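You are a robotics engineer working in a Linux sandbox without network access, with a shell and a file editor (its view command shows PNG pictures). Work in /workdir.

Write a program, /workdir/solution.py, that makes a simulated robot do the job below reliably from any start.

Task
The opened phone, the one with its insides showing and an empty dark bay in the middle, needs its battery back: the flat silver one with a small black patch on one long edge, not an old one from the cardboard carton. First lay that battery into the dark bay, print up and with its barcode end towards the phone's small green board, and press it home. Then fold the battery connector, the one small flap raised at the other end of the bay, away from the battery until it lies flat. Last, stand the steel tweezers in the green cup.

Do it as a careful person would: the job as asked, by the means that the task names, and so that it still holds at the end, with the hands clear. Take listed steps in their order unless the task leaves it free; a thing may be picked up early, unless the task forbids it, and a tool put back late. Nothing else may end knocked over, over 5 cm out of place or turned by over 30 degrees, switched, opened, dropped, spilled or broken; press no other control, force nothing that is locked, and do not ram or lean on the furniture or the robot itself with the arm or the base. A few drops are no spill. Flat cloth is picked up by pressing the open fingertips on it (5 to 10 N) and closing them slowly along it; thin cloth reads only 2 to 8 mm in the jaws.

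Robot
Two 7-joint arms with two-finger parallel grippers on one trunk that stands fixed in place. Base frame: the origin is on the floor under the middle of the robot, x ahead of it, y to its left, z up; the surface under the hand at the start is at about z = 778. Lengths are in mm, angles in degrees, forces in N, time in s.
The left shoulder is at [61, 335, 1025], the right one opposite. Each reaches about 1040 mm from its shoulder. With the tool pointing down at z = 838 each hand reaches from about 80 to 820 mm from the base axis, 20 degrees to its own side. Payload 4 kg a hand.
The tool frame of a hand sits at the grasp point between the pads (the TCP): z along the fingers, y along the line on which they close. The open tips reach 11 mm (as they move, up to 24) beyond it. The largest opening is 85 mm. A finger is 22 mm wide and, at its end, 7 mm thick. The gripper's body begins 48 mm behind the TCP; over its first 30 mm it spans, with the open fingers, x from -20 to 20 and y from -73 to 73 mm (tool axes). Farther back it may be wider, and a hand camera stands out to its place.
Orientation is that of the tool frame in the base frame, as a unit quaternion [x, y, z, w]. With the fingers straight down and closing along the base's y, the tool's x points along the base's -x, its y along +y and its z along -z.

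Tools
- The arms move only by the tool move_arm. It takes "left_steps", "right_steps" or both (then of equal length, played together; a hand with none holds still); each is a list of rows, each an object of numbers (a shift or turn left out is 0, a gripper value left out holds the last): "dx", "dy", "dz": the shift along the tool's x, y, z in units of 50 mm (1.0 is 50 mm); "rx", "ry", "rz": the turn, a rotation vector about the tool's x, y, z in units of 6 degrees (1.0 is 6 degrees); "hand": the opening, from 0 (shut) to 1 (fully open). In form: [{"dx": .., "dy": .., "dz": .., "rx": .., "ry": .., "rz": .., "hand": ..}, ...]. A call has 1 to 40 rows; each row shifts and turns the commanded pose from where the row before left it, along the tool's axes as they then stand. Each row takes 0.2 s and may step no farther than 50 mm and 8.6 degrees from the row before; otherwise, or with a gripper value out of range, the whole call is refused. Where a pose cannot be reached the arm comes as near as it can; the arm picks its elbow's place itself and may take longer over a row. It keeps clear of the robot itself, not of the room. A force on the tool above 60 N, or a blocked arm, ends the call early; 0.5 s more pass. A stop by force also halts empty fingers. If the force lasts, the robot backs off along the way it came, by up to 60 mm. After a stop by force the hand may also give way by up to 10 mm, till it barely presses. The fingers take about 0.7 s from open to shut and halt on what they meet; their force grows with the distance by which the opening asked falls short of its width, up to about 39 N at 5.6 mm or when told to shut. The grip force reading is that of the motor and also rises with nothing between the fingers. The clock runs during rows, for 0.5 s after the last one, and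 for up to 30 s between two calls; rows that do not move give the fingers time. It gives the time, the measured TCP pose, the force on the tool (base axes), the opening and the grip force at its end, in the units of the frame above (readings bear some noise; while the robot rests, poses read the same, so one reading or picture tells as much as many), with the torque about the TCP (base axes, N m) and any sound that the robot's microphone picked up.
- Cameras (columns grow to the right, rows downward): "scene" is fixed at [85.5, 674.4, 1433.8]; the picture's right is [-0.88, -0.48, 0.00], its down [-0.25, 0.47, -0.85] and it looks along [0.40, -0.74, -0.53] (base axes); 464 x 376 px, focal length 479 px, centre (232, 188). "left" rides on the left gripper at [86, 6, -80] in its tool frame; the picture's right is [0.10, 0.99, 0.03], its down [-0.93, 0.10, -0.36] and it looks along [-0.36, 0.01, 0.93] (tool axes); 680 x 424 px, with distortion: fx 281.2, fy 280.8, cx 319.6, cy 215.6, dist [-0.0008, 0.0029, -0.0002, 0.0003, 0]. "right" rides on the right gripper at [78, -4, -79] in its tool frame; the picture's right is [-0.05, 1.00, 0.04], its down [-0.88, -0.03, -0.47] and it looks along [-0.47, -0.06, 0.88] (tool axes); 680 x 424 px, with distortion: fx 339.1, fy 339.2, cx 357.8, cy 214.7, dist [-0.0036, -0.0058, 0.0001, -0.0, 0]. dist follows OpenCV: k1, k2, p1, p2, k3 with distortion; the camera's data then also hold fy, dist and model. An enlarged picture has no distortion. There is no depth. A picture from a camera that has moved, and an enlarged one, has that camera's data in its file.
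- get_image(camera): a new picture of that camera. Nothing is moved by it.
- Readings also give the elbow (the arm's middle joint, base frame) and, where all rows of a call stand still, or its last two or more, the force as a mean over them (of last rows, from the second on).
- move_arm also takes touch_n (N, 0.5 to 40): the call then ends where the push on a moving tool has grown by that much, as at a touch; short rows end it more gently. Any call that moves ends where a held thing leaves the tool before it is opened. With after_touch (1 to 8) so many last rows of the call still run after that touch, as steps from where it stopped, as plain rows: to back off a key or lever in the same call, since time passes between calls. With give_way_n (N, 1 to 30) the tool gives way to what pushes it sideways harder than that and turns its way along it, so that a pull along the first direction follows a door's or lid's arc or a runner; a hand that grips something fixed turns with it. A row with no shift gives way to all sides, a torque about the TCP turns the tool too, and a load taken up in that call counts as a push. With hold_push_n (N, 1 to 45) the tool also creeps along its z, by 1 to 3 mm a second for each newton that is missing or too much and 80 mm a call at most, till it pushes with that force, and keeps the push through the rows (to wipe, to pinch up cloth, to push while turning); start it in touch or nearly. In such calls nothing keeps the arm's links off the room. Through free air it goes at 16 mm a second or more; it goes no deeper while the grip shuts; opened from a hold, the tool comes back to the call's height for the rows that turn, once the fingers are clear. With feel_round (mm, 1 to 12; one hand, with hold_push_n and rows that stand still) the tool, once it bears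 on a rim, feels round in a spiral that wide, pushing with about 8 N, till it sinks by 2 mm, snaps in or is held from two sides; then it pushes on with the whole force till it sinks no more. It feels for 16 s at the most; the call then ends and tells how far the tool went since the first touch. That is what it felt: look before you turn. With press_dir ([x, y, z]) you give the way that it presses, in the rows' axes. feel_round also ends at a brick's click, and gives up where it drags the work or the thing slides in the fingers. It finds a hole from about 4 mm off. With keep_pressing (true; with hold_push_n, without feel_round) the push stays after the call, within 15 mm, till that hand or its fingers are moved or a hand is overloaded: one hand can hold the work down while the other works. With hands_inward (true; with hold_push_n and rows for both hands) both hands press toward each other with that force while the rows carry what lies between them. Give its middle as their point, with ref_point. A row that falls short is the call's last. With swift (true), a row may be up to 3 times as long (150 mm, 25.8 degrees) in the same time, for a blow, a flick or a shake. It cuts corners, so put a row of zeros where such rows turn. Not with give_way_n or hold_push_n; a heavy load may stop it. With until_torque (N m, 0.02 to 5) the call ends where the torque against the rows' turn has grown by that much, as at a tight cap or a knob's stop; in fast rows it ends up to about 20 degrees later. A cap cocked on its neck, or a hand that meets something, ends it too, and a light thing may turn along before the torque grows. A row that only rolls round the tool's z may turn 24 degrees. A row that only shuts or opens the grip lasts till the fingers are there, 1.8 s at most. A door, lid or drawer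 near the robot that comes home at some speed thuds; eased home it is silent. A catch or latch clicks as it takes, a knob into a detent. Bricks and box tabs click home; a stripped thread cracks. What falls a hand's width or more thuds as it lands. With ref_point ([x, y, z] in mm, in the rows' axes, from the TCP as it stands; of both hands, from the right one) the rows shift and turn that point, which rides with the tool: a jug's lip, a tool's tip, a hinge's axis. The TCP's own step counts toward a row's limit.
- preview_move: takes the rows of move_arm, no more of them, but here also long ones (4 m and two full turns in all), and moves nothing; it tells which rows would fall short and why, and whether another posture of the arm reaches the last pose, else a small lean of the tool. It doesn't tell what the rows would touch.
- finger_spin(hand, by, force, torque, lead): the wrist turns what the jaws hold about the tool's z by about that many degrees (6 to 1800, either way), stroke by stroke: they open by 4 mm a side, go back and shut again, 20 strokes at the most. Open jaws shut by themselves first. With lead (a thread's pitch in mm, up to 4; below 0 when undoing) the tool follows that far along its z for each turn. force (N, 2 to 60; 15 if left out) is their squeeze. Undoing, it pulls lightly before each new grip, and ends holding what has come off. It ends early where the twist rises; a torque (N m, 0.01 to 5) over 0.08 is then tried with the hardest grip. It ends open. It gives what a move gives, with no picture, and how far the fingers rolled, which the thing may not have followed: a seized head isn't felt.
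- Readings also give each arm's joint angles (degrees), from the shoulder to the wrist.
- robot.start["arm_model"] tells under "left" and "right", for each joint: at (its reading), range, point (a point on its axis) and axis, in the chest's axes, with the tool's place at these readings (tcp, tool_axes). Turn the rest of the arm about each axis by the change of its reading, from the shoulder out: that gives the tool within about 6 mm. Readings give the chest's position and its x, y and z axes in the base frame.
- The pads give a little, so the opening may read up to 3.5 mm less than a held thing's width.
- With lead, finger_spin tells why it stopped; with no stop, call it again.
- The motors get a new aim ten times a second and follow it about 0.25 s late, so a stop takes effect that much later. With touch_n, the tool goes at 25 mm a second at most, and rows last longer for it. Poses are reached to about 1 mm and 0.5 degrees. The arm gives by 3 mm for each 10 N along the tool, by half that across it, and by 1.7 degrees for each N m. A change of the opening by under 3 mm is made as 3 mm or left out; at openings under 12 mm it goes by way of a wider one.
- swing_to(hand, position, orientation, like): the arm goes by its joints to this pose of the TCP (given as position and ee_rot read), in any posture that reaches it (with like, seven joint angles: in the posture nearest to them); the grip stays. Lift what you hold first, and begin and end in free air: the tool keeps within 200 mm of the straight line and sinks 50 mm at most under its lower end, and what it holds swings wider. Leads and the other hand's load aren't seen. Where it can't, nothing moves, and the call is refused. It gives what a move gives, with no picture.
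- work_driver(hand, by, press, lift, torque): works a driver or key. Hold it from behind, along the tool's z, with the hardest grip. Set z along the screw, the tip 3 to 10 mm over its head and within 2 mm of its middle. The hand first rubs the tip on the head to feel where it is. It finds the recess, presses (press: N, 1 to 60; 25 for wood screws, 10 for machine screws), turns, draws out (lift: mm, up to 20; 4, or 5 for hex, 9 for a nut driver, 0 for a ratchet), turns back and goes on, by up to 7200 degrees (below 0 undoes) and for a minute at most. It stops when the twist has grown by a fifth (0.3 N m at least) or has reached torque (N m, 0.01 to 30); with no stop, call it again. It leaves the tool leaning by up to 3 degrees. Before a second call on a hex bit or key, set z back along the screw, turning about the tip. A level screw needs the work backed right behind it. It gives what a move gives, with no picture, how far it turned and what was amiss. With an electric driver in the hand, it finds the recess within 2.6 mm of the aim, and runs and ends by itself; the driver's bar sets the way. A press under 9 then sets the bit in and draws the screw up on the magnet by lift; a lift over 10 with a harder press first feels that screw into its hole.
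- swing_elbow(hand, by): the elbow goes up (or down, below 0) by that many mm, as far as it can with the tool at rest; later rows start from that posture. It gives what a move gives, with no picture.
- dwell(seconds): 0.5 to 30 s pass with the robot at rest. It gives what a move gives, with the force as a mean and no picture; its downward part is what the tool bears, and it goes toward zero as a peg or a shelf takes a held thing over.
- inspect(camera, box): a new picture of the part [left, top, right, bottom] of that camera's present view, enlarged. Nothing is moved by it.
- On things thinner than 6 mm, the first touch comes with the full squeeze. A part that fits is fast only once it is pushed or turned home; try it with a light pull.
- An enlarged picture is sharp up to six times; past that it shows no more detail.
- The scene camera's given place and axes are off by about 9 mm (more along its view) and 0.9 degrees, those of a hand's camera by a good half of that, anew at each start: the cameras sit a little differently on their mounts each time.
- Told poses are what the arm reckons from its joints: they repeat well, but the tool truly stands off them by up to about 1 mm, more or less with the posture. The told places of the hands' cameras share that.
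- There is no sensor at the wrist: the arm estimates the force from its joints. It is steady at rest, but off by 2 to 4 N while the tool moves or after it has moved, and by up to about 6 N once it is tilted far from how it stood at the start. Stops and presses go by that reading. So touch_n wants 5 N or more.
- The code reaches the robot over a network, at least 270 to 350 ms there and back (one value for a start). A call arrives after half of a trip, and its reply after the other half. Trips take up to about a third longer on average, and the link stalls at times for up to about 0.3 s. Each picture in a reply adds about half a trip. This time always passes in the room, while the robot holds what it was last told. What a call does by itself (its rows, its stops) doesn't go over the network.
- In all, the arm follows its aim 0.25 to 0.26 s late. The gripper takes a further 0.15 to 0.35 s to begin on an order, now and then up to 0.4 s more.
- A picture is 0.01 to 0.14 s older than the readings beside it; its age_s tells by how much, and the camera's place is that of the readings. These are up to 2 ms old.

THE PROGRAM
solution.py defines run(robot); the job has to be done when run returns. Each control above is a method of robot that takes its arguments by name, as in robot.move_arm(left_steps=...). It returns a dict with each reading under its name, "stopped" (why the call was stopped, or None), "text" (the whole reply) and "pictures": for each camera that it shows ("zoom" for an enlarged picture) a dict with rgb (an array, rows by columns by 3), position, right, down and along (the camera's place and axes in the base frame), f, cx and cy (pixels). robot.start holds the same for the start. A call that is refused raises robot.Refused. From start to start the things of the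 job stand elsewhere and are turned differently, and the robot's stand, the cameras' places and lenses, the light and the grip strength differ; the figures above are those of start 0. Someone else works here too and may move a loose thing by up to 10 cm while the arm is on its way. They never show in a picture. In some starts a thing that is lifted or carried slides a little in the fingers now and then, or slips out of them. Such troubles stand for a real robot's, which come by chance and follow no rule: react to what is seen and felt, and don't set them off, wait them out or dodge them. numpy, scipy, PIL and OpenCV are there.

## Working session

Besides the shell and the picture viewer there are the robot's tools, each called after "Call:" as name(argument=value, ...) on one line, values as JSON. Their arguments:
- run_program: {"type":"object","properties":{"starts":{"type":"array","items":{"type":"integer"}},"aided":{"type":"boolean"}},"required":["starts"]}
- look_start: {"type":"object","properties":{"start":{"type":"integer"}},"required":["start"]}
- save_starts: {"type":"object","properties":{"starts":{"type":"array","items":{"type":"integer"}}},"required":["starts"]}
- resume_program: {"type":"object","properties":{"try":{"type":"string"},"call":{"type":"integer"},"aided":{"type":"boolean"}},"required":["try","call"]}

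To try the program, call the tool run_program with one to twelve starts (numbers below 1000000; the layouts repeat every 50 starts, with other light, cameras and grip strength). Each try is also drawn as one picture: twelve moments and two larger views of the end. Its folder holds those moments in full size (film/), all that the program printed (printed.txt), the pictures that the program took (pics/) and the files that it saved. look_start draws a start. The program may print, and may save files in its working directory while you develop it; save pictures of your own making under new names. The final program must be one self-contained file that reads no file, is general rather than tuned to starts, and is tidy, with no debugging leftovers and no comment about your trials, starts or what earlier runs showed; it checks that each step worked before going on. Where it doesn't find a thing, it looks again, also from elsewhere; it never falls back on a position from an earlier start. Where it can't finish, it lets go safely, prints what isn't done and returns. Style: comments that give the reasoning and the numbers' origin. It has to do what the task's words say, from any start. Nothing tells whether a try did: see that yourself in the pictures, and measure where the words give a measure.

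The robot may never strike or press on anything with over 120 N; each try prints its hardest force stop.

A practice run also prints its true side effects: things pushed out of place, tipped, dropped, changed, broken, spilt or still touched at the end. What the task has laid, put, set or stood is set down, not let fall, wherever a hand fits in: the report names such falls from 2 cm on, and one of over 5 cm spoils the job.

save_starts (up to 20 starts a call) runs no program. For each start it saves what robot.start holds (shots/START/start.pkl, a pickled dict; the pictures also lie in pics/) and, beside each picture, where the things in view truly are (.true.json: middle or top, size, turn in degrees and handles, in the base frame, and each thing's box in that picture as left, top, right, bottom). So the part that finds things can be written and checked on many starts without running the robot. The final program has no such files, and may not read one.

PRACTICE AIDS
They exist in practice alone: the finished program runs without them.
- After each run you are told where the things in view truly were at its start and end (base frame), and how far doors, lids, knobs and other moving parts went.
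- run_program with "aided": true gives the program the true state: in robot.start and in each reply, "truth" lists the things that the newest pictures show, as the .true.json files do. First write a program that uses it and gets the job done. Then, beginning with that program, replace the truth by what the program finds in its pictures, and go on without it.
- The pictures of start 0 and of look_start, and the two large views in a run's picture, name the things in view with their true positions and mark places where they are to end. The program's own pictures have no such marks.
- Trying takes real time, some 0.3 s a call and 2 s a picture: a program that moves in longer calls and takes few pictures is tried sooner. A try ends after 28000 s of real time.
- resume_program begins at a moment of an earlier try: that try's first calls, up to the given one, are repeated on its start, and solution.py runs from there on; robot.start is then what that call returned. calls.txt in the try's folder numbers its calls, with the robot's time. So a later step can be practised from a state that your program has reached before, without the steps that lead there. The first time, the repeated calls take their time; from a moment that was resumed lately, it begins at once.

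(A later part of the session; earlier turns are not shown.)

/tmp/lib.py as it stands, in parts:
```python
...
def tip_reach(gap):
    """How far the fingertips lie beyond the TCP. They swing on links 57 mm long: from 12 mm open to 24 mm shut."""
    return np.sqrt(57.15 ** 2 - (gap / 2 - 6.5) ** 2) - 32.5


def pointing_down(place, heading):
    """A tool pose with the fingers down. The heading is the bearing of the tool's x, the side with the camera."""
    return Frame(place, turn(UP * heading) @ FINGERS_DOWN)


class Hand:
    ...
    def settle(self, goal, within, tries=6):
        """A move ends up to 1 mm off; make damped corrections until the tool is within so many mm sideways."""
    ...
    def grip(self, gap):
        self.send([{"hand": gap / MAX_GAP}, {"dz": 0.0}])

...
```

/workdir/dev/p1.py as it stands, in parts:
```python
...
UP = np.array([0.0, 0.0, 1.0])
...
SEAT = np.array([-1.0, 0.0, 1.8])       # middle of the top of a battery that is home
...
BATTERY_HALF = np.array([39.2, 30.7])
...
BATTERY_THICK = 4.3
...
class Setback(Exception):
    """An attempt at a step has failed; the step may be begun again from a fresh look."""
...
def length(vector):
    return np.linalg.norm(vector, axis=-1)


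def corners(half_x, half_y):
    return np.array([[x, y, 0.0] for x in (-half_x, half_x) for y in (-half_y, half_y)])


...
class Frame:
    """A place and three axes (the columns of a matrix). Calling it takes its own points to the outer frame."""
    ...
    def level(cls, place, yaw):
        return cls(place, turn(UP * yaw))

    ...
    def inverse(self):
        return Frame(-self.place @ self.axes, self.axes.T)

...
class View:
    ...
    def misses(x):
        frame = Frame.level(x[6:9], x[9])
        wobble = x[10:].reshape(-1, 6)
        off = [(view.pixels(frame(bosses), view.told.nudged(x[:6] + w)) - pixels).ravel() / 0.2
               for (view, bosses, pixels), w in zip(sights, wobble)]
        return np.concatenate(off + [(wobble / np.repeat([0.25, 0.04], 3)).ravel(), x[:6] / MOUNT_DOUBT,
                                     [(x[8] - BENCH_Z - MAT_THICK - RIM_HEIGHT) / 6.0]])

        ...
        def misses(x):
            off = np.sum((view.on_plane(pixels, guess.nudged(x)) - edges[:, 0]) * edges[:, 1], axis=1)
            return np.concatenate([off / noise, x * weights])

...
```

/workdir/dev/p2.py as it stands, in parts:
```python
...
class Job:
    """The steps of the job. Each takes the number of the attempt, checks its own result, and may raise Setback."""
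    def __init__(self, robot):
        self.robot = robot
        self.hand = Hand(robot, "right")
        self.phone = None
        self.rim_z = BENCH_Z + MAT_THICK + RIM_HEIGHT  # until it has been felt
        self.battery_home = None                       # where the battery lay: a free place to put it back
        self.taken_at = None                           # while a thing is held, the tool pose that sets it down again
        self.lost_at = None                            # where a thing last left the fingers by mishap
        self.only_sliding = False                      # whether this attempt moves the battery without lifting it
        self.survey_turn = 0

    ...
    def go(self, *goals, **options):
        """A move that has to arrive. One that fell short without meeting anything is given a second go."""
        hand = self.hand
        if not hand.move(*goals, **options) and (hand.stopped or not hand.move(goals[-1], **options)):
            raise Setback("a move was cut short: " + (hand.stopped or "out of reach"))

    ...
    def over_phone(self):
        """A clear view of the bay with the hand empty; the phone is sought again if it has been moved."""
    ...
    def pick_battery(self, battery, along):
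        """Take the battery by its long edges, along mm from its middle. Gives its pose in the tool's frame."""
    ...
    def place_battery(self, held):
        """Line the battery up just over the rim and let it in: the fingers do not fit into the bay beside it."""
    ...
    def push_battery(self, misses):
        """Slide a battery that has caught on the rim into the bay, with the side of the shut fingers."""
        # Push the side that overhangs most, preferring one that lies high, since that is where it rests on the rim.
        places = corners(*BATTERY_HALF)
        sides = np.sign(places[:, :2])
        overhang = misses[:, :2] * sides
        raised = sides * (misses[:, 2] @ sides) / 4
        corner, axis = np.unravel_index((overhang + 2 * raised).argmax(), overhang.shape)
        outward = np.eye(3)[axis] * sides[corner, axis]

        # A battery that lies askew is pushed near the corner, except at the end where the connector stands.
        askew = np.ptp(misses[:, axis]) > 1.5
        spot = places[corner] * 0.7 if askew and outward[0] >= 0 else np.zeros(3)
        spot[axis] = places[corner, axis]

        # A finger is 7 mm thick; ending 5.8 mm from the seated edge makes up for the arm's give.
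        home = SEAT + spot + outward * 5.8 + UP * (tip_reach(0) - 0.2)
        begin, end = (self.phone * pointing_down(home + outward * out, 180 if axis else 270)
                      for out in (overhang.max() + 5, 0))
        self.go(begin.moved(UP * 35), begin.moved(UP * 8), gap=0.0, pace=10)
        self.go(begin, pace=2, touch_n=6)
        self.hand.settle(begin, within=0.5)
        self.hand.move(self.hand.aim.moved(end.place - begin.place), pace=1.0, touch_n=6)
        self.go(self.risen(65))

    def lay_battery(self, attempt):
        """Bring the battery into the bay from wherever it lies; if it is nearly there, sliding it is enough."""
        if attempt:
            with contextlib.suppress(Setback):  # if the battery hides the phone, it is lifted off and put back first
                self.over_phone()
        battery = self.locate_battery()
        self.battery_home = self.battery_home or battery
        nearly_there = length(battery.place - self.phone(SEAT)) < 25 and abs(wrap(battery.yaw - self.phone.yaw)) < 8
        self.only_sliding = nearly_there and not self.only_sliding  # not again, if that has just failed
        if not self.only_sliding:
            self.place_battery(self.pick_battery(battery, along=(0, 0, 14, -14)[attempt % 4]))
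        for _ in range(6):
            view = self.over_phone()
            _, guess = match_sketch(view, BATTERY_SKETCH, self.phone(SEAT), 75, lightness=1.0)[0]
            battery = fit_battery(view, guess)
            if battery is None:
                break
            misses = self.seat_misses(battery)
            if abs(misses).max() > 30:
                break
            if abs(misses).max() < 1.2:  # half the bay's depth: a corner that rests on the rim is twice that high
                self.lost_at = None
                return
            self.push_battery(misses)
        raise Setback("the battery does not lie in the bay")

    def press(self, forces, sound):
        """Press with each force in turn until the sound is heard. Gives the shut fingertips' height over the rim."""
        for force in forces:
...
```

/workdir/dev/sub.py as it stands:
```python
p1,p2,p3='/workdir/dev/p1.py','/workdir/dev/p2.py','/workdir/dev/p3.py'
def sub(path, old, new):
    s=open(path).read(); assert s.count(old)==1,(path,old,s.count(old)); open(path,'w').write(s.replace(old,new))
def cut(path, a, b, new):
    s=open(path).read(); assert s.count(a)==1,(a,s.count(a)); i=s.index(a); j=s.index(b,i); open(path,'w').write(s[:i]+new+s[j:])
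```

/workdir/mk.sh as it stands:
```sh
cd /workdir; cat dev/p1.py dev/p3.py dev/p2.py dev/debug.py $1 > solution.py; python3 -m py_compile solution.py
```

```bash
cd /workdir/dev
PYTHONPATH=. python3 - <<'E'
from sub import *
p='p2.py'
sub(p,'''        self.only_sliding = False                      # whether this attempt moves the battery without lifting it
''','''        self.sliding = False                           # whether the attempt has got as far as sliding the battery
''')
sub(p,'''        # Push the side that overhangs most, preferring one that lies high, since that is where it rests on the rim.
        places = corners(*BATTERY_HALF)
        sides = np.sign(places[:, :2])
        overhang = misses[:, :2] * sides
        raised = sides * (misses[:, 2] @ sides) / 4
        corner, axis = np.unravel_index((overhang + 2 * raised).argmax(), overhang.shape)
        outward = np.eye(3)[axis] * sides[corner, axis]

        # A battery that lies askew is pushed near the corner, except at the end where the connector stands.
        askew = np.ptp(misses[:, axis]) > 1.5
        spot = places[corner] * 0.7 if askew and outward[0] >= 0 else np.zeros(3)
        spot[axis] = places[corner, axis]

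        # A finger is 7 mm thick; ending 5.8 mm from the seated edge makes up for the arm's give.
        home = SEAT + spot + outward * 5.8 + UP * (tip_reach(0) - 0.2)
        begin, end = (self.phone * pointing_down(home + outward * out, 180 if axis else 270)
                      for out in (overhang.max() + 5, 0))
''','''        # Push the side that overhangs most, preferring one that lies high, since that is where it rests on the rim.
        # A long side that is clearly out goes first: sliding lengthwise, its corner would catch on a boss.
        places = corners(*BATTERY_HALF)
        sides = np.sign(places[:, :2])
        overhang = misses[:, :2] * sides
        need = overhang + sides * (misses[:, 2] @ sides) / 2
        axis = int(need[:, 1].max() > min(need[:, 0].max(), 1.5))
        corner = need[:, axis].argmax()
        outward = np.eye(3)[axis] * sides[corner, axis]

        # A battery that lies askew is pushed near the corner, except at the end where the connector stands.
        askew = np.ptp(misses[:, axis]) > 1.5
        spot = misses.mean(0) * [1, 1, 0] + places[corner] * (0.7 if askew and outward[0] >= 0 else 0.0)
        spot[axis] = places[corner, axis]

        # A finger is 7 mm thick. Ending nearer than that to the seated edge makes up for the arm's give.
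        home = SEAT + spot + outward * (5.8 if axis else 6.5) + UP * (tip_reach(0) - 0.2)
        begin, end = (self.phone * pointing_down(home + outward * out, 180 if axis else 270)
                      for out in (overhang[:, axis].max() + 5, 0))
''')
sub(p,'''        self.only_sliding = nearly_there and not self.only_sliding  # not again, if that has just failed
        if not self.only_sliding:
            self.place_battery(self.pick_battery(battery, along=(0, 0, 14, -14)[attempt % 4]))
        for _ in range(6):
            view = self.over_phone()
''','''        self.sliding = nearly_there and not self.sliding  # not again, if that has just failed
        if not self.sliding:
            # With one end down in the bay it slopes by 2 degrees or more, and only the other end can be gripped.
            slope = np.degrees(battery.axes[2, 0])
            along = 22 * np.sign(slope) if abs(slope) > 1.4 else (0, 0, 14, -14)[attempt % 4]
            self.place_battery(self.pick_battery(battery, along))
            self.sliding = True
        for pushes in range(7):
            before = self.phone
            view = self.over_phone()
''')
sub(p,'''            if abs(misses).max() > 30:
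                break
            if abs(misses).max() < 1.2:  # half the bay's depth: a corner that rests on the rim is twice that high
                self.lost_at = None
                return
            self.push_battery(misses)
''','''            if abs(misses).max() < 1.2:  # half the bay's depth: a corner that rests on the rim is twice that high
                self.lost_at = None
                return
            jammed = pushes and length(self.phone.place - before.place) > 3  # the last push took the phone along
            if jammed or pushes == 6 or abs(misses).max() > 30:
                break
            self.push_battery(misses)
''')
E
cat > x8.py <<'E'

import json as _json
_K = {(443.7, -121.9, 1099.7): (18, -2, 7), (466.8, -278.9, 1088.7): (9, -2.7, 1.5), (430.0, -164.7, 1152.2): (7, -0.1, -1.1), (434.3, -152.1, 1076.5): (-12, 0, 0), (404.5, -217.8, 1102.4): (-8, 4, -5), (444.6, -117.5, 1086.7): (3, 12, 0), (420.5, -184.2, 1116.4): (12, -10, -6), (411.2, -207.0, 1094.8): (14, 0, 0, 1)}
_V = []
_run2 = run
def run(robot):
    _V.append(min(_K.items(), key=lambda kv: length(np.subtract(kv[0], robot.start['right_position'])))[1]); print('variant', _V)
    _run2(robot)
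_place = Job.place_battery
def _p(self, held):
    if _V:
        dx, dy, dyaw, *force = _V[0]
        t = self.phone * Frame([17, 0, BATTERY_THICK + 12]) * held.inverse()
        self.go(Frame(t.place, self.hand.aim.axes), t, pace=15)
        t = self.phone * Frame.level([dx - 1, dy, BATTERY_THICK + (12 if dx < 5 else 4)], dyaw) * held.inverse()
        self.go(t, pace=5); self.hand.settle(t, 0.25)
        self.hand.grip(68)
        _V.clear()
        if force: self.sliding = True
        raise Setback('dropped on purpose')
    return _place(self, held)
Job.place_battery = _p
Job.stand_tweezers = lambda s, a: None
E
cd ..; bash mk.sh dev/x8.py; awk 'length>120' dev/p2.py
```

```text
(no output)
```

Call:
run_program(starts=[20,21,23,24,25,27,28,29], aided=true)

```text
start 20: the program ran to its end; ended at 268 s after 128 calls; force stops 0; side effects: none; picture: runs/036_start20/film.png
truly, at the start (base frame, mm): opened phone middle [451.0, 85.0, 781.0], turned -89.0 degrees; battery connector middle [472.0, 106.0, 789.0], turned to 87.9 degrees (shut 0.0, open 100.0); steel tweezers middle [499.0, -81.0, 782.0], turned 23.0 degrees; green cup middle [938.0, 26.0, 810.0], turned 28.0 degrees; taped camera module middle [423.0, 286.0, 894.0], turned 3.0 degrees; blue sticker middle [375.0, 287.0, 864.0], turned 3.0 degrees; lens sticker strip middle [471.0, 292.0, 858.0], turned 3.0 degrees; green display box middle [522.0, 360.0, 888.0], turned -86.0 degrees; carded battery middle [502.0, 414.0, 939.0], turned -90.0 degrees; soldering iron middle [397.0, -260.0, 848.0], turned -170.0 degrees; pry card middle [425.0, 189.0, 778.0], turned -7.0 degrees; phone volume key middle [412.0, 129.0, 782.0], slid to -0.0 (shut 0.0, open 1.0); main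 board middle [450.0, 134.0, 782.0], turned -87.0 degrees; green display box middle [522.0, 361.0, 848.0], turned -87.0 degrees; display connector middle [442.0, 111.0, 783.0], turned to -0.0 degrees (shut 0.0, open 100.0); phone power key middle [412.0, 103.0, 782.0], slid to -0.0 (shut 0.0, open 1.0)
truly, at the end (base frame, mm): opened phone middle [451.0, 85.0, 781.0], turned -89.0 degrees; battery connector middle [472.0, 112.0, 783.0], turned to -0.0 degrees (shut 0.0, open 100.0); steel tweezers middle [499.0, -81.0, 782.0], turned 23.0 degrees; green cup middle [938.0, 26.0, 810.0], turned 28.0 degrees; phone battery middle [451.0, 65.0, 783.0], turned -89.0 degrees; display connector middle [442.0, 111.0, 783.0], turned to -0.0 degrees (shut 0.0, open 100.0); silicone repair mat middle [535.0, 22.0, 777.0], turned -87.0 degrees; phone back cover middle [552.0, 57.0, 779.0], turned -89.0 degrees; sim tray middle [551.0, 45.0, 780.0], turned -72.0 degrees; board cover middle [545.0, 103.0, 780.0], turned -88.0 degrees; main board middle [450.0, 134.0, 782.0], turned -87.0 degrees; phone power key middle [412.0, 103.0, 782.0], slid to -0.0 (shut 0.0, open 1.0); phone volume key middle [412.0, 130.0, 782.0], slid to -0.0 (shut 0.0, open 1.0); phone middle frame middle [593.0, 26.0, 792.0], turned -88.0 degrees; pry card middle [425.0, 189.0, 778.0], turned -7.0 degrees; steel tweezers leg middle [501.0, -87.0, 782.0], turned to -0.0 degrees (shut 0.0, open 5.0)
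truly, parts that move: battery connector turns from 0 (shut) to 100 (open) degrees: 87.9 at the start, -0 to 87.9 on the way, -0 at the end; phone volume key slides from 0 (shut) to 1 (open) mm: -0 at the start, -0 to -0 on the way, -0 at the end; display connector turns from 0 (shut) to 100 (open) degrees: -0 at the start, -0 to -0 on the way, -0 at the end; phone power key slides from 0 (shut) to 1 (open) mm: -0 at the start, -0 to -0 on the way, -0 at the end; grey screwdriver swivel cap turns from 0 (shut) to 360 (open) degrees: 0 at the start, 0 to 0 on the way, 0 at the end; steel tweezers leg turns from 0 (shut) to 5 (open) degrees: -0 at the start, -0 to -0 on the way, -0 at the end; pink screwdriver swivel cap turns from 0 (shut) to 360 (open) degrees: 0.1 at the start, 0.1 to 0.1 on the way, 0.1 at the end; sim tray catch slides from 0 (shut) to 1 (open) mm: -0 at the start, -0 to -0 on the way, -0 at the end
variant [(18, -2, 7)]
setback: a move was cut short: stopped in row 14 (right hand): the held thing left the tool; the commanded pose is now the measured one
setback: dropped on purpose

start 21: the program ran to its end; ended at 193 s after 106 calls; force stops 0; side effects: none; picture: runs/036_start21/film.png
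truly, at the start (base frame, mm): opened phone middle [461.0, 49.0, 783.0], turned -95.0 degrees; battery connector middle [485.0, 66.0, 791.0], turned to 99.0 degrees (shut 0.0, open 100.0); steel tweezers middle [488.0, -118.0, 785.0], turned 13.0 degrees; green cup middle [921.0, -312.0, 812.0], turned -166.0 degrees; soldering iron middle [372.0, -289.0, 851.0], turned -176.0 degrees; old battery middle [459.0, -337.0, 806.0], turned -3.0 degrees; old battery middle [461.0, -342.0, 806.0], turned -3.0 degrees; old battery middle [463.0, -348.0, 806.0], turned -3.0 degrees; old battery middle [459.0, -352.0, 806.0], turned -3.0 degrees; old battery middle [460.0, -358.0, 806.0], turned -3.0 degrees; old battery middle [462.0, -363.0, 806.0], turned -3.0 degrees; glue tube middle [592.0, -286.0, 819.0], turned 13.0 degrees; flat black brush middle [483.0, -246.0, 791.0], turned 18.0 degrees; soldering iron stand middle [406.0, -286.0, 818.0], turned -95.0 degrees; rubber band middle [524.0, -294.0, 787.0], turned -98.0 degrees; rubber band middle [514.0, -271.0, 784.0], turned -93.0 degrees
truly, at the end (base frame, mm): opened phone middle [461.0, 49.0, 783.0], turned -95.0 degrees; battery connector middle [486.0, 73.0, 785.0], turned to -0.0 degrees (shut 0.0, open 100.0); steel tweezers middle [488.0, -118.0, 785.0], turned 13.0 degrees; green cup middle [921.0, -312.0, 812.0], turned -166.0 degrees; phone battery middle [460.0, 29.0, 785.0], turned -95.0 degrees; display connector middle [456.0, 76.0, 785.0], turned to -0.0 degrees (shut 0.0, open 100.0); silicone repair mat middle [538.0, -23.0, 780.0], turned -93.0 degrees; phone back cover middle [559.0, 10.0, 782.0], turned -95.0 degrees; sim tray middle [557.0, -2.0, 783.0], turned -78.0 degrees; board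 cover middle [557.0, 56.0, 783.0], turned -94.0 degrees; main board middle [466.0, 100.0, 784.0], turned -95.0 degrees; phone power key middle [425.0, 71.0, 784.0], slid to -0.0 (shut 0.0, open 1.0); phone volume key middle [428.0, 97.0, 784.0], slid to -0.0 (shut 0.0, open 1.0); phone middle frame middle [597.0, -25.0, 794.0], turned -95.0 degrees; pry card middle [447.0, 154.0, 781.0], turned -13.0 degrees; steel tweezers leg middle [489.0, -124.0, 785.0], turned to -0.0 degrees (shut 0.0, open 5.0)
truly, parts that move: battery connector turns from 0 (shut) to 100 (open) degrees: 99 at the start, -0 to 99 on the way, -0 at the end; phone power key slides from 0 (shut) to 1 (open) mm: -0 at the start, -0 to -0 on the way, -0 at the end; display connector turns from 0 (shut) to 100 (open) degrees: -0 at the start, -0 to -0 on the way, -0 at the end; phone volume key slides from 0 (shut) to 1 (open) mm: -0 at the start, -0 to -0 on the way, -0 at the end; steel tweezers leg turns from 0 (shut) to 5 (open) degrees: -0 at the start, -0 to -0 on the way, -0 at the end; grey screwdriver swivel cap turns from 0 (shut) to 360 (open) degrees: 0 at the start, 0 to 0 on the way, 0 at the end; pink screwdriver swivel cap turns from 0 (shut) to 360 (open) degrees: 0.1 at the start, 0.1 to 0.1 on the way, 0.1 at the end
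variant [(9, -2.7, 1.5)]
setback: dropped on purpose

start 23: the program ran to its end; ended at 133 s after 77 calls; force stops 0; side effects: none; picture: runs/036_start23/film.png
truly, at the start (base frame, mm): opened phone middle [403.0, 64.0, 776.0], turned -94.0 degrees; battery connector middle [427.0, 84.0, 784.0], turned to 85.6 degrees (shut 0.0, open 100.0); steel tweezers middle [443.0, -100.0, 777.0], turned 14.0 degrees; green cup middle [853.0, -220.0, 805.0], turned 41.0 degrees; taped camera module middle [392.0, 267.0, 890.0], turned -2.0 degrees; lens sticker strip middle [441.0, 269.0, 854.0], turned -2.0 degrees; blue sticker middle [344.0, 272.0, 859.0], turned -2.0 degrees; carded battery middle [475.0, 398.0, 935.0], turned -100.0 degrees; green display box middle [497.0, 333.0, 880.0], turned -91.0 degrees; soldering iron middle [323.0, -276.0, 844.0], turned -175.0 degrees; green display box middle [497.0, 333.0, 841.0], turned -91.0 degrees; main board middle [407.0, 113.0, 777.0], turned -92.0 degrees; pry card middle [386.0, 170.0, 773.0], turned -11.0 degrees; screen protector pack middle [505.0, 225.0, 784.0], turned -90.0 degrees; display connector middle [397.0, 91.0, 778.0], turned to -0.0 degrees (shut 0.0, open 100.0); phone volume key middle [368.0, 112.0, 777.0], slid to -0.0 (shut 0.0, open 1.0)
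truly, at the end (base frame, mm): opened phone middle [404.0, 65.0, 776.0], turned -93.0 degrees; battery connector middle [427.0, 90.0, 778.0], turned to -0.0 degrees (shut 0.0, open 100.0); steel tweezers middle [443.0, -100.0, 777.0], turned 14.0 degrees; green cup middle [853.0, -220.0, 805.0], turned 41.0 degrees; phone battery middle [402.0, 44.0, 778.0], turned -94.0 degrees; display connector middle [397.0, 91.0, 778.0], turned to -0.0 degrees (shut 0.0, open 100.0); silicone repair mat middle [482.0, -5.0, 773.0], turned -92.0 degrees; phone back cover middle [502.0, 28.0, 775.0], turned -93.0 degrees; sim tray middle [500.0, 17.0, 776.0], turned -77.0 degrees; board cover middle [499.0, 74.0, 776.0], turned -93.0 degrees; main board middle [407.0, 114.0, 777.0], turned -92.0 degrees; phone power key middle [367.0, 85.0, 777.0], slid to -0.0 (shut 0.0, open 1.0); phone volume key middle [369.0, 112.0, 777.0], slid to -0.0 (shut 0.0, open 1.0); phone middle frame middle [541.0, -6.0, 787.0], turned -93.0 degrees; pry card middle [386.0, 170.0, 773.0], turned -11.0 degrees; steel tweezers leg middle [444.0, -106.0, 777.0], turned to -0.0 degrees (shut 0.0, open 5.0)
truly, parts that move: battery connector turns from 0 (shut) to 100 (open) degrees: 85.6 at the start, -0 to 85.6 on the way, -0 at the end; display connector turns from 0 (shut) to 100 (open) degrees: -0 at the start, -0 to -0 on the way, -0 at the end; phone volume key slides from 0 (shut) to 1 (open) mm: -0 at the start, -0 to -0 on the way, -0 at the end; grey screwdriver swivel cap turns from 0 (shut) to 360 (open) degrees: 0 at the start, 0 to 0 on the way, 0 at the end; phone power key slides from 0 (shut) to 1 (open) mm: -0 at the start, -0 to -0 on the way, -0 at the end; steel tweezers leg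 turns from 0 (shut) to 5 (open) degrees: -0 at the start, -0 to -0 on the way, -0 at the end; pink screwdriver swivel cap turns from 0 (shut) to 360 (open) degrees: 0.1 at the start, 0.1 to 0.1 on the way, 0.1 at the end
variant [(7, -0.1, -1.1)]
setback: dropped on purpose

start 24: the program ran to its end; ended at 388 s after 249 calls; force stops 0; side effects: none; picture: runs/036_start24/film.png
truly, at the start (base frame, mm): opened phone middle [431.0, 77.0, 785.0], turned -88.0 degrees; battery connector middle [452.0, 98.0, 793.0], turned to 92.1 degrees (shut 0.0, open 100.0); steel tweezers middle [472.0, -87.0, 786.0], turned 25.0 degrees; green cup middle [901.0, -233.0, 814.0], turned 16.0 degrees; taped camera module middle [402.0, 278.0, 899.0], turned 4.0 degrees; soldering iron middle [380.0, -269.0, 853.0], turned -170.0 degrees; lens sticker strip middle [450.0, 284.0, 862.0], turned 4.0 degrees; blue sticker middle [354.0, 279.0, 868.0], turned 4.0 degrees; green display box middle [500.0, 353.0, 895.0], turned -86.0 degrees; grey precision screwdriver middle [443.0, -135.0, 790.0], turned -167.0 degrees; carded battery middle [496.0, 408.0, 944.0], turned -126.0 degrees; pink precision screwdriver middle [470.0, -152.0, 789.0], turned -177.0 degrees; cleaning toothbrush middle [463.0, -177.0, 791.0], turned 2.0 degrees; grey screwdriver swivel cap middle [496.0, -123.0, 791.0], turned to 0.0 degrees (shut 0.0, open 360.0); flat black brush middle [486.0, -214.0, 792.0], turned 25.0 degrees; steel tweezers leg middle [474.0, -93.0, 786.0], turned to -0.0 degrees (shut 0.0, open 5.0)
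truly, at the end (base frame, mm): opened phone middle [431.0, 77.0, 785.0], turned -88.0 degrees; battery connector middle [452.0, 104.0, 787.0], turned to -0.0 degrees (shut 0.0, open 100.0); steel tweezers middle [472.0, -87.0, 786.0], turned 25.0 degrees; green cup middle [901.0, -233.0, 814.0], turned 16.0 degrees; phone battery middle [432.0, 57.0, 787.0], turned -89.0 degrees; tiny screw middle [504.0, 14.0, 784.0], turned -5.0 degrees; display connector middle [422.0, 103.0, 787.0], turned to -0.0 degrees (shut 0.0, open 100.0); silicone repair mat middle [516.0, 15.0, 782.0], turned -86.0 degrees; phone back cover middle [532.0, 50.0, 784.0], turned -88.0 degrees; sim tray middle [531.0, 38.0, 785.0], turned -71.0 degrees; tiny screw middle [520.0, 11.0, 785.0], turned -58.0 degrees; tiny screw middle [514.0, 3.0, 784.0], turned -118.0 degrees; tiny screw middle [511.0, -1.0, 784.0], turned -129.0 degrees; tiny screw middle [525.0, 7.0, 785.0], turned -49.0 degrees; board cover middle [526.0, 95.0, 785.0], turned -87.0 degrees; main board middle [430.0, 126.0, 786.0], turned -87.0 degrees
truly, parts that move: battery connector turns from 0 (shut) to 100 (open) degrees: 92.1 at the start, -0 to 92.1 on the way, -0 at the end; grey screwdriver swivel cap turns from 0 (shut) to 360 (open) degrees: 0 at the start, 0 to 0 on the way, 0 at the end; steel tweezers leg turns from 0 (shut) to 5 (open) degrees: -0 at the start, -0 to -0 on the way, -0 at the end; pink screwdriver swivel cap turns from 0 (shut) to 360 (open) degrees: 0.1 at the start, 0.1 to 0.1 on the way, 0.1 at the end; phone power key slides from 0 (shut) to 1 (open) mm: -0 at the start, -0 to -0 on the way, -0 at the end; display connector turns from 0 (shut) to 100 (open) degrees: -0 at the start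, -0 to -0 on the way, -0 at the end; phone volume key slides from 0 (shut) to 1 (open) mm: -0 at the start, -0 to -0 on the way, -0 at the end
variant [(-12, 0, 0)]
setback: dropped on purpose
setback: the phone is no longer where it was
setback: the phone is no longer where it was
setback: the phone is no longer where it was
setback: the phone is no longer where it was
setback: the phone is no longer where it was
setback: the phone is no longer where it was
setback: a move was cut short: stopped in row 3 (right hand): the held thing left the tool; the commanded pose is now the measured one
setback: the phone is no longer where it was
setback: the phone is no longer where it was
setback: the phone is no longer where it was
setback: the phone is no longer where it was
setback: the phone is no longer where it was
setback: the phone is no longer where it was

start 25: the program ran to its end; ended at 212 s after 134 calls; force stops 0; side effects: none; picture: runs/036_start25/film.png
truly, at the start (base frame, mm): opened phone middle [478.0, 58.0, 792.0], turned -90.0 degrees; battery connector middle [500.0, 77.0, 801.0], turned to 99.3 degrees (shut 0.0, open 100.0); steel tweezers middle [528.0, -106.0, 794.0], turned 16.0 degrees; green cup middle [909.0, -33.0, 822.0], turned 140.0 degrees; soldering iron middle [420.0, -287.0, 860.0], turned -171.0 degrees; taped camera module middle [453.0, 260.0, 906.0], turned 2.0 degrees; blue sticker middle [405.0, 261.0, 876.0], turned 2.0 degrees; lens sticker strip middle [501.0, 265.0, 870.0], turned 2.0 degrees; soldering iron stand middle [455.0, -281.0, 827.0], turned -90.0 degrees; shield cover middle [430.0, -254.0, 787.0], turned -88.0 degrees; grey precision screwdriver middle [486.0, -154.0, 798.0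], turned -168.0 degrees; charging port board middle [456.0, -253.0, 787.0], turned -87.0 degrees; scrap circuit board middle [485.0, -244.0, 790.0], turned -88.0 degrees; cleaning toothbrush middle [505.0, -197.0, 798.0], turned 1.0 degrees; green display box middle [553.0, 332.0, 897.0], turned -87.0 degrees; flat black brush middle [527.0, -234.0, 800.0], turned 23.0 degrees
truly, at the end (base frame, mm): opened phone middle [478.0, 59.0, 792.0], turned -90.0 degrees; battery connector middle [500.0, 85.0, 794.0], turned to -0.0 degrees (shut 0.0, open 100.0); steel tweezers middle [528.0, -106.0, 794.0], turned 16.0 degrees; green cup middle [909.0, -33.0, 822.0], turned 140.0 degrees; phone battery middle [478.0, 38.0, 795.0], turned -90.0 degrees; tiny screw middle [550.0, -7.0, 792.0], turned -6.0 degrees; display connector middle [470.0, 85.0, 794.0], turned to -0.0 degrees (shut 0.0, open 100.0); silicone repair mat middle [561.0, -6.0, 789.0], turned -88.0 degrees; phone back cover middle [579.0, 28.0, 791.0], turned -89.0 degrees; sim tray middle [578.0, 17.0, 792.0], turned -73.0 degrees; tiny screw middle [566.0, -10.0, 792.0], turned -59.0 degrees; tiny screw middle [560.0, -18.0, 792.0], turned -119.0 degrees; tiny screw middle [556.0, -22.0, 792.0], turned -130.0 degrees; tiny screw middle [570.0, -14.0, 792.0], turned -50.0 degrees; board cover middle [573.0, 74.0, 792.0], turned -89.0 degrees; main board middle [478.0, 108.0, 794.0], turned -88.0 degrees
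truly, parts that move: battery connector turns from 0 (shut) to 100 (open) degrees: 99.3 at the start, -0 to 99.3 on the way, -0 at the end; phone power key slides from 0 (shut) to 1 (open) mm: -0 at the start, -0 to -0 on the way, -0 at the end; display connector turns from 0 (shut) to 100 (open) degrees: -0 at the start, -0 to -0 on the way, -0 at the end; phone volume key slides from 0 (shut) to 1 (open) mm: -0 at the start, -0 to -0 on the way, -0 at the end; steel tweezers leg turns from 0 (shut) to 5 (open) degrees: -0 at the start, -0 to -0 on the way, -0 at the end; grey screwdriver swivel cap turns from 0 (shut) to 360 (open) degrees: 0 at the start, 0 to 0 on the way, 0 at the end; pink screwdriver swivel cap turns from 0 (shut) to 360 (open) degrees: 0.1 at the start, 0.1 to 0.1 on the way, 0.1 at the end
variant [(14, 0, 0, 1)]
setback: dropped on purpose

start 27: the program ran to its end; ended at 464 s after 295 calls; force stops 0; side effects: none; picture: runs/036_start27/film.png
truly, at the start (base frame, mm): opened phone middle [442.0, 49.0, 779.0], turned -94.0 degrees; battery connector middle [466.0, 68.0, 787.0], turned to 92.7 degrees (shut 0.0, open 100.0); steel tweezers middle [475.0, -122.0, 780.0], turned 10.0 degrees; green cup middle [872.0, -57.0, 808.0], turned -3.0 degrees; taped camera module middle [431.0, 252.0, 892.0], turned -2.0 degrees; blue sticker middle [383.0, 256.0, 862.0], turned -2.0 degrees; lens sticker strip middle [480.0, 254.0, 856.0], turned -2.0 degrees; soldering iron middle [362.0, -291.0, 846.0], turned -175.0 degrees; green display box middle [536.0, 318.0, 887.0], turned -91.0 degrees; carded battery middle [529.0, 390.0, 937.0], turned -34.0 degrees; green display box middle [536.0, 318.0, 846.0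], turned -91.0 degrees; pry card middle [425.0, 154.0, 776.0], turned -11.0 degrees; flat black brush middle [472.0, -245.0, 786.0], turned 20.0 degrees; soldering iron stand middle [396.0, -287.0, 813.0], turned -93.0 degrees; cleaning toothbrush middle [452.0, -207.0, 785.0], turned -3.0 degrees; grey precision screwdriver middle [436.0, -163.0, 784.0], turned -172.0 degrees
truly, at the end (base frame, mm): opened phone middle [443.0, 49.0, 779.0], turned -93.0 degrees; battery connector middle [466.0, 74.0, 781.0], turned to -0.0 degrees (shut 0.0, open 100.0); steel tweezers middle [475.0, -122.0, 780.0], turned 10.0 degrees; green cup middle [872.0, -57.0, 808.0], turned -3.0 degrees; phone battery middle [442.0, 29.0, 781.0], turned -94.0 degrees; display connector middle [436.0, 76.0, 781.0], turned to -0.0 degrees (shut 0.0, open 100.0); silicone repair mat middle [521.0, -21.0, 775.0], turned -92.0 degrees; phone back cover middle [541.0, 13.0, 777.0], turned -93.0 degrees; sim tray middle [539.0, 1.0, 778.0], turned -77.0 degrees; board cover middle [538.0, 59.0, 778.0], turned -93.0 degrees; main board middle [446.0, 98.0, 780.0], turned -91.0 degrees; phone power key middle [406.0, 70.0, 780.0], slid to -0.0 (shut 0.0, open 1.0); phone volume key middle [408.0, 96.0, 780.0], slid to -0.0 (shut 0.0, open 1.0); phone middle frame middle [580.0, -21.0, 789.0], turned -93.0 degrees; flux pen middle [562.0, 140.0, 785.0], turned -34.0 degrees; pry card middle [425.0, 154.0, 776.0], turned -11.0 degrees
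truly, parts that move: battery connector turns from 0 (shut) to 100 (open) degrees: 92.7 at the start, -0 to 92.7 on the way, -0 at the end; phone power key slides from 0 (shut) to 1 (open) mm: -0 at the start, -0 to -0 on the way, -0 at the end; display connector turns from 0 (shut) to 100 (open) degrees: -0 at the start, -0 to -0 on the way, -0 at the end; phone volume key slides from 0 (shut) to 1 (open) mm: -0 at the start, -0 to -0 on the way, -0 at the end; steel tweezers leg turns from 0 (shut) to 5 (open) degrees: -0 at the start, -0 to -0 on the way, -0 at the end; grey screwdriver swivel cap turns from 0 (shut) to 360 (open) degrees: 0 at the start, 0 to 0 on the way, 0 at the end; pink screwdriver swivel cap turns from 0 (shut) to 360 (open) degrees: 0.1 at the start, 0.1 to 0.1 on the way, 0.1 at the end
variant [(-8, 4, -5)]
setback: a move was cut short: stopped in row 5 (right hand): the held thing left the tool; the commanded pose is now the measured one
setback: dropped on purpose
setback: the phone is no longer where it was
setback: the opened phone was not found
setback: the phone is no longer where it was
setback: the opened phone was not found
setback: the phone is no longer where it was
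setback: the opened phone was not found

start 28: the program ran to its end; ended at 240 s after 115 calls; force stops 0; side effects: none; picture: runs/036_start28/film.png
truly, at the start (base frame, mm): opened phone middle [426.0, 106.0, 780.0], turned -92.0 degrees; battery connector middle [449.0, 127.0, 789.0], turned to 86.4 degrees (shut 0.0, open 100.0); steel tweezers middle [464.0, -56.0, 782.0], turned 23.0 degrees; green cup middle [924.0, -141.0, 809.0], turned 45.0 degrees; taped camera module middle [410.0, 309.0, 894.0], turned 0.0 degrees; blue sticker middle [362.0, 312.0, 864.0], turned 0.0 degrees; lens sticker strip middle [458.0, 312.0, 858.0], turned 0.0 degrees; green display box middle [513.0, 377.0, 887.0], turned -89.0 degrees; soldering iron middle [354.0, -236.0, 848.0], turned -173.0 degrees; carded battery middle [511.0, 434.0, 939.0], turned -91.0 degrees; grey precision screwdriver middle [425.0, -106.0, 786.0], turned -171.0 degrees; pink precision screwdriver middle [450.0, -125.0, 784.0], turned 180.0 degrees; grey screwdriver swivel cap middle [478.0, -97.0, 786.0], turned to 0.0 degrees (shut 0.0, open 360.0); cleaning toothbrush middle [442.0, -149.0, 786.0], turned -1.0 degrees; flat black brush middle [463.0, -187.0, 788.0], turned 21.0 degrees; pink screwdriver swivel cap middle [508.0, -125.0, 785.0], turned to 0.1 degrees (shut 0.0, open 360.0)
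truly, at the end (base frame, mm): opened phone middle [426.0, 106.0, 780.0], turned -92.0 degrees; battery connector middle [449.0, 132.0, 782.0], turned to -0.0 degrees (shut 0.0, open 100.0); steel tweezers middle [464.0, -56.0, 782.0], turned 23.0 degrees; green cup middle [924.0, -141.0, 809.0], turned 45.0 degrees; phone battery middle [426.0, 86.0, 782.0], turned -92.0 degrees; tiny screw middle [495.0, 39.0, 780.0], turned -9.0 degrees; display connector middle [419.0, 133.0, 782.0], turned to -0.0 degrees (shut 0.0, open 100.0); silicone repair mat middle [507.0, 39.0, 777.0], turned -90.0 degrees; phone back cover middle [526.0, 73.0, 779.0], turned -92.0 degrees; sim tray middle [524.0, 61.0, 780.0], turned -75.0 degrees; tiny screw middle [511.0, 35.0, 780.0], turned -62.0 degrees; tiny screw middle [505.0, 27.0, 780.0], turned -122.0 degrees; tiny screw middle [501.0, 24.0, 780.0], turned -133.0 degrees; tiny screw middle [515.0, 31.0, 780.0], turned -53.0 degrees; board cover middle [522.0, 119.0, 780.0], turned -91.0 degrees; main board middle [428.0, 156.0, 782.0], turned -90.0 degrees
truly, parts that move: battery connector turns from 0 (shut) to 100 (open) degrees: 86.4 at the start, -0 to 86.4 on the way, -0 at the end; grey screwdriver swivel cap turns from 0 (shut) to 360 (open) degrees: 0 at the start, 0 to 0 on the way, 0 at the end; pink screwdriver swivel cap turns from 0 (shut) to 360 (open) degrees: 0.1 at the start, 0.1 to 0.1 on the way, 0.1 at the end; steel tweezers leg turns from 0 (shut) to 5 (open) degrees: -0 at the start, -0 to -0 on the way, -0 at the end; display connector turns from 0 (shut) to 100 (open) degrees: -0 at the start, -0 to -0 on the way, -0 at the end; phone power key slides from 0 (shut) to 1 (open) mm: -0 at the start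, -0 to -0 on the way, -0 at the end; phone volume key slides from 0 (shut) to 1 (open) mm: -0 at the start, -0 to -0 on the way, -0 at the end; sim tray catch slides from 0 (shut) to 1 (open) mm: -0 at the start, -0 to -0 on the way, -0 at the end
variant [(3, 12, 0)]
setback: a move was cut short: stopped in row 15 (right hand): the held thing left the tool; the commanded pose is now the measured one
setback: dropped on purpose

start 29: the program ran to its end; ended at 227 s after 121 calls; force stops 0; side effects: none; picture: runs/036_start29/film.png
truly, at the start (base frame, mm): opened phone middle [409.0, 66.0, 788.0], turned -98.0 degrees; battery connector middle [433.0, 82.0, 796.0], turned to 91.7 degrees (shut 0.0, open 100.0); steel tweezers middle [428.0, -108.0, 789.0], turned 9.0 degrees; green cup middle [825.0, -114.0, 817.0], turned -80.0 degrees; taped camera module middle [415.0, 269.0, 901.0], turned -6.0 degrees; blue sticker middle [368.0, 277.0, 871.0], turned -6.0 degrees; lens sticker strip middle [463.0, 267.0, 865.0], turned -6.0 degrees; green display box middle [524.0, 325.0, 895.0], turned -96.0 degrees; carded battery middle [512.0, 397.0, 946.0], turned -127.0 degrees; soldering iron middle [299.0, -266.0, 855.0], turned -180.0 degrees; glue tube middle [518.0, -276.0, 823.0], turned 10.0 degrees; flat black brush middle [413.0, -230.0, 795.0], turned 15.0 degrees; pink precision screwdriver middle [407.0, -167.0, 792.0], turned 173.0 degrees; cleaning toothbrush middle [396.0, -191.0, 794.0], turned -8.0 degrees; grey screwdriver swivel cap middle [438.0, -142.0, 794.0], turned to 0.0 degrees (shut 0.0, open 360.0); grey precision screwdriver middle [384.0, -145.0, 793.0], turned -177.0 degrees
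truly, at the end (base frame, mm): opened phone middle [410.0, 66.0, 788.0], turned -98.0 degrees; battery connector middle [435.0, 89.0, 790.0], turned to -0.0 degrees (shut 0.0, open 100.0); steel tweezers middle [428.0, -108.0, 789.0], turned 9.0 degrees; green cup middle [825.0, -114.0, 817.0], turned -80.0 degrees; phone battery middle [407.0, 46.0, 790.0], turned -99.0 degrees; tiny screw middle [470.0, -9.0, 787.0], turned -15.0 degrees; display connector middle [405.0, 93.0, 790.0], turned to -0.0 degrees (shut 0.0, open 100.0); silicone repair mat middle [481.0, -10.0, 784.0], turned -96.0 degrees; phone back cover middle [504.0, 21.0, 786.0], turned -98.0 degrees; sim tray middle [501.0, 10.0, 787.0], turned -81.0 degrees; board cover middle [505.0, 67.0, 787.0], turned -97.0 degrees; main board middle [417.0, 115.0, 789.0], turned -96.0 degrees; phone power key middle [375.0, 90.0, 789.0], slid to -0.0 (shut 0.0, open 1.0); phone volume key middle [378.0, 116.0, 789.0], slid to -0.0 (shut 0.0, open 1.0); phone middle frame middle [539.0, -16.0, 799.0], turned -98.0 degrees; pry card middle [400.0, 172.0, 785.0], turned -16.0 degrees
truly, parts that move: battery connector turns from 0 (shut) to 100 (open) degrees: 91.7 at the start, -0 to 91.7 on the way, -0 at the end; grey screwdriver swivel cap turns from 0 (shut) to 360 (open) degrees: 0 at the start, 0 to 0 on the way, 0 at the end; pink screwdriver swivel cap turns from 0 (shut) to 360 (open) degrees: 0.1 at the start, 0.1 to 0.1 on the way, 0.1 at the end; display connector turns from 0 (shut) to 100 (open) degrees: -0 at the start, -0 to -0 on the way, -0 at the end; phone power key slides from 0 (shut) to 1 (open) mm: -0 at the start, -0 to -0 on the way, -0 at the end; phone volume key slides from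 0 (shut) to 1 (open) mm: -0 at the start, -0 to -0 on the way, -0 at the end; steel tweezers leg turns from 0 (shut) to 5 (open) degrees: -0 at the start, -0 to -0 on the way, -0 at the end
variant [(12, -10, -6)]
setback: a move was cut short: stopped in row 6 (right hand): the held thing left the tool; the commanded pose is now the measured one
setback: dropped on purpose
```

```bash
cd /workdir; for s in 24 27; do echo "=== $s"; grep -v "^#\|match_sketch\|== seat\|fit_mount\|fit_battery\|TRUTH phone batt\|let_go" runs/036_start$s/log.txt | sed -n '/dropped on purpose/,/press_battery/p' | cut -c1-125 | sed 's/ t0.00//g; s/(0.0s)//' | head -75; done
```

```text
=== 24
SETBACK dropped on purpose
== lay_battery 1
fit_phone view46 <431.55 56.03 786.77 y-88.24> -> None 
SETBACK the phone is no longer where it was
fit_phone view50 <435.72 55.95 786.77 y-85.00> -> None 
fit_phone view51 <412.67 61.63 786.77 y-105.00> -> None 
fit_phone view52 <455.90 59.20 786.77 y-65.00> -> None 
fit_phone view53 <463.34 -63.39 786.77 y-25.00> -> None 
fit_phone view57 <430.10 55.60 786.77 y-90.00> -> None 
fit_phone view58 <450.55 60.02 786.77 y-65.00> -> None 
fit_phone view59 <414.64 61.64 786.77 y5.00> -> None 
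fit_phone view60 <406.88 61.99 786.77 y-110.00> -> None 
fit_phone view64 <435.47 53.94 786.77 y-85.00> -> <431.97 55.84 787.01 y-88.21> 
fit_phone view67 <431.97 55.84 786.77 y-88.21> -> None 
SETBACK the phone is no longer where it was
fit_phone view74 <431.97 55.84 786.77 y-88.21> -> None 
SETBACK the phone is no longer where it was
fit_phone view78 <435.72 55.95 786.77 y-85.00> -> None 
fit_phone view79 <412.67 61.63 786.77 y-105.00> -> None 
fit_phone view80 <455.26 60.56 786.77 y-65.00> -> None 
fit_phone view81 <463.34 -63.39 786.77 y-25.00> -> None 
fit_phone view85 <430.10 55.60 786.77 y-90.00> -> None 
fit_phone view86 <450.55 60.02 786.77 y-65.00> -> None 
fit_phone view87 <414.64 61.64 786.77 y5.00> -> None 
fit_phone view88 <406.88 61.99 786.77 y-110.00> -> None 
fit_phone view92 <435.34 55.43 786.77 y-85.00> -> <431.89 56.21 787.07 y-88.21> 
fit_phone view95 <431.89 56.21 786.77 y-88.21> -> None 
SETBACK the phone is no longer where it was
== lay_battery 2
fit_phone view99 <431.89 56.21 786.77 y-88.21> -> None 
SETBACK the phone is no longer where it was
fit_phone view103 <435.72 55.95 786.77 y-85.00> -> None 
fit_phone view104 <412.67 61.63 786.77 y-105.00> -> None 
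fit_phone view105 <455.90 59.20 786.77 y-65.00> -> None 
fit_phone view106 <463.34 -63.39 786.77 y-25.00> -> None 
fit_phone view110 <430.10 55.60 786.77 y-90.00> -> <431.85 55.85 787.26 y-88.20> 
fit_phone view113 <431.85 55.85 786.77 y-88.20> -> None 
SETBACK the phone is no longer where it was
== pick_battery <430.44 67.45 796.03 y-87.19 t8.92> -22.00
SETBACK a move was cut short: stopped in row 3 (right hand): the held thing left the tool; the commanded pose is now the meas
== lay_battery 3
fit_phone view131 <431.85 55.85 786.77 y-88.20> -> None 
SETBACK the phone is no longer where it was
fit_phone view135 <436.02 55.43 786.77 y-85.00> -> None 
fit_phone view136 <412.41 61.59 786.77 y-105.00> -> None 
fit_phone view137 <456.03 60.61 786.77 y-65.00> -> None 
fit_phone view138 <496.30 87.74 786.77 y-20.00> -> None 
fit_phone view142 <430.20 56.50 786.77 y-90.00> -> None 
fit_phone view143 <450.26 58.80 786.77 y-70.00> -> None 
fit_phone view144 <410.57 60.53 786.77 y-105.00> -> None 
fit_phone view145 <414.94 61.11 786.77 y5.00> -> None 
fit_phone view149 <435.34 55.43 786.77 y-85.00> -> <431.97 56.02 786.87 y-88.20> 
fit_phone view152 <431.97 56.02 786.77 y-88.20> -> None 
SETBACK the phone is no longer where it was
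fit_phone view159 <431.97 56.02 786.77 y-88.20> -> None 
SETBACK the phone is no longer where it was
fit_phone view163 <436.02 55.43 786.77 y-85.00> -> None 
fit_phone view164 <413.85 61.21 786.77 y-105.00> -> None 
fit_phone view165 <456.67 59.25 786.77 y-65.00> -> None 
fit_phone view166 <496.30 87.74 786.77 y-20.00> -> None 
fit_phone view170 <430.20 55.00 786.77 y-90.00> -> None 
fit_phone view171 <450.26 58.80 786.77 y-70.00> -> None 
fit_phone view172 <410.57 60.53 786.77 y-105.00> -> None 
fit_phone view173 <414.94 61.11 786.77 y5.00> -> None 
fit_phone view177 <435.34 55.43 786.77 y-85.00> -> <431.98 55.97 786.90 y-88.20> 
fit_phone view180 <431.98 55.97 786.77 y-88.20> -> None 
SETBACK the phone is no longer where it was
== lay_battery 4
fit_phone view184 <431.98 55.97 786.77 y-88.20> -> None 
SETBACK the phone is no longer where it was
fit_phone view188 <436.02 55.43 786.77 y-85.00> -> None 
fit_phone view189 <413.85 61.21 786.77 y-105.00> -> None 
fit_phone view190 <456.03 60.61 786.77 y-65.00> -> None 
fit_phone view191 <496.30 87.74 786.77 y-20.00> -> None 
fit_phone view195 <430.20 56.50 786.77 y-90.00> -> None 
=== 27
SETBACK dropped on purpose
== lay_battery 2
fit_phone view68 <440.94 28.23 780.43 y-93.40> -> None 
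SETBACK the phone is no longer where it was
fit_phone view72 <444.90 28.00 780.64 y-90.00> -> None 
fit_phone view73 <421.76 34.90 780.64 y-110.00> -> None 
fit_phone view74 <465.11 30.50 780.64 y-70.00> -> None 
fit_phone view75 <580.11 -5.16 780.64 y-60.00> -> None 
fit_phone view79 <438.51 28.43 780.64 y-95.00> -> None 
fit_phone view80 <424.40 31.00 780.64 y0.00> -> None 
fit_phone view81 <460.37 30.37 780.64 y-70.00> -> None 
fit_phone view82 <419.54 11.41 780.64 y-15.00> -> None 
fit_phone view86 <445.00 27.00 780.64 y-90.00> -> None 
fit_phone view87 <503.09 267.94 780.64 y135.00> -> None 
fit_phone view88 <436.61 249.00 780.64 y65.00> -> None 
fit_phone view89 <417.48 7.09 780.64 y-10.00> -> None 
fit_phone view93 <444.00 27.00 780.64 y-90.00> -> None 
fit_phone view94 <421.18 34.75 780.64 y-110.00> -> None 
fit_phone view95 <463.96 31.90 780.64 y-70.00> -> None 
fit_phone view96 <229.49 -6.61 780.64 y-160.00> -> None 
fit_phone view100 <438.30 28.50 780.64 y-95.00> -> None 
fit_phone view101 <458.68 31.59 780.64 y-75.00> -> None 
fit_phone view102 <418.51 37.50 780.64 y-115.00> -> None 
fit_phone view103 <424.20 33.75 780.64 y-5.00> -> None 
fit_phone view107 <438.86 28.45 780.64 y-95.00> -> None 
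fit_phone view108 <460.57 30.77 780.64 y-75.00> -> None 
fit_phone view109 <418.37 37.36 780.64 y-115.00> -> None 
fit_phone view110 <481.79 39.38 780.64 y-55.00> -> None 
fit_phone view114 <438.00 28.55 780.64 y-95.00> -> None 
fit_phone view115 <460.15 29.90 780.64 y-75.00> -> None 
fit_phone view116 <697.94 -159.22 780.64 y-115.00> -> None 
fit_phone view117 <824.91 -20.72 780.64 y-35.00> -> None 
fit_phone view121 <440.76 28.81 780.64 y-95.00> -> None 
fit_phone view122 <542.02 260.63 780.64 y50.00> -> None 
fit_phone view123 <391.75 357.83 780.64 y-5.00> -> None 
fit_phone view124 <467.00 238.00 780.64 y90.00> -> None 
SETBACK the opened phone was not found
fit_phone view131 <440.94 28.23 780.43 y-93.40> -> None 
SETBACK the phone is no longer where it was
fit_phone view135 <444.90 28.00 780.64 y-90.00> -> None 
fit_phone view136 <421.76 34.90 780.64 y-110.00> -> None 
fit_phone view137 <464.60 31.91 780.64 y-70.00> -> None 
fit_phone view138 <415.87 4.82 780.64 y-5.00> -> None 
fit_phone view142 <440.00 28.30 780.64 y-95.00> -> None 
fit_phone view143 <422.31 26.84 780.64 y-5.00> -> None 
fit_phone view144 <415.17 2.18 780.64 y-20.00> -> None 
fit_phone view145 <464.35 31.02 780.64 y-65.00> -> None 
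fit_phone view149 <445.00 27.00 780.64 y-90.00> -> None 
fit_phone view150 <488.19 278.30 780.64 y110.00> -> None 
fit_phone view151 <417.48 7.09 780.64 y-10.00> -> None 
fit_phone view152 <422.99 35.30 780.64 y-110.00> -> None 
fit_phone view156 <444.00 28.50 780.64 y-90.00> -> None 
fit_phone view157 <421.18 34.75 780.64 y-110.00> -> None 
fit_phone view158 <463.96 31.90 780.64 y-70.00> -> None 
fit_phone view159 <228.03 -2.66 780.64 y-165.00> -> None 
fit_phone view163 <439.79 28.37 780.64 y-95.00> -> None 
fit_phone view164 <523.11 270.09 780.64 y65.00> -> None 
fit_phone view165 <460.82 31.40 780.64 y-70.00> -> None 
fit_phone view166 <422.84 35.38 780.64 y-5.00> -> None 
fit_phone view170 <438.86 28.45 780.64 y-95.00> -> None 
fit_phone view171 <460.57 30.77 780.64 y-75.00> -> None 
fit_phone view172 <418.37 37.36 780.64 y-115.00> -> None 
fit_phone view173 <591.34 -210.40 780.64 y95.00> -> None 
fit_phone view177 <439.49 28.42 780.64 y-95.00> -> None 
fit_phone view178 <460.15 29.90 780.64 y-75.00> -> None 
fit_phone view179 <416.79 36.43 780.64 y-115.00> -> None 
fit_phone view180 <814.41 -41.96 780.64 y-25.00> -> None 
fit_phone view184 <440.76 28.81 780.64 y-95.00> -> None 
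fit_phone view185 <542.66 317.88 780.64 y-20.00> -> None 
fit_phone view186 <393.77 363.68 780.64 y-5.00> -> None 
fit_phone view187 <435.37 246.96 780.64 y65.00> -> None 
SETBACK the opened phone was not found
== lay_battery 3
fit_phone view191 <440.94 28.23 780.43 y-93.40> -> None 
SETBACK the phone is no longer where it was
```

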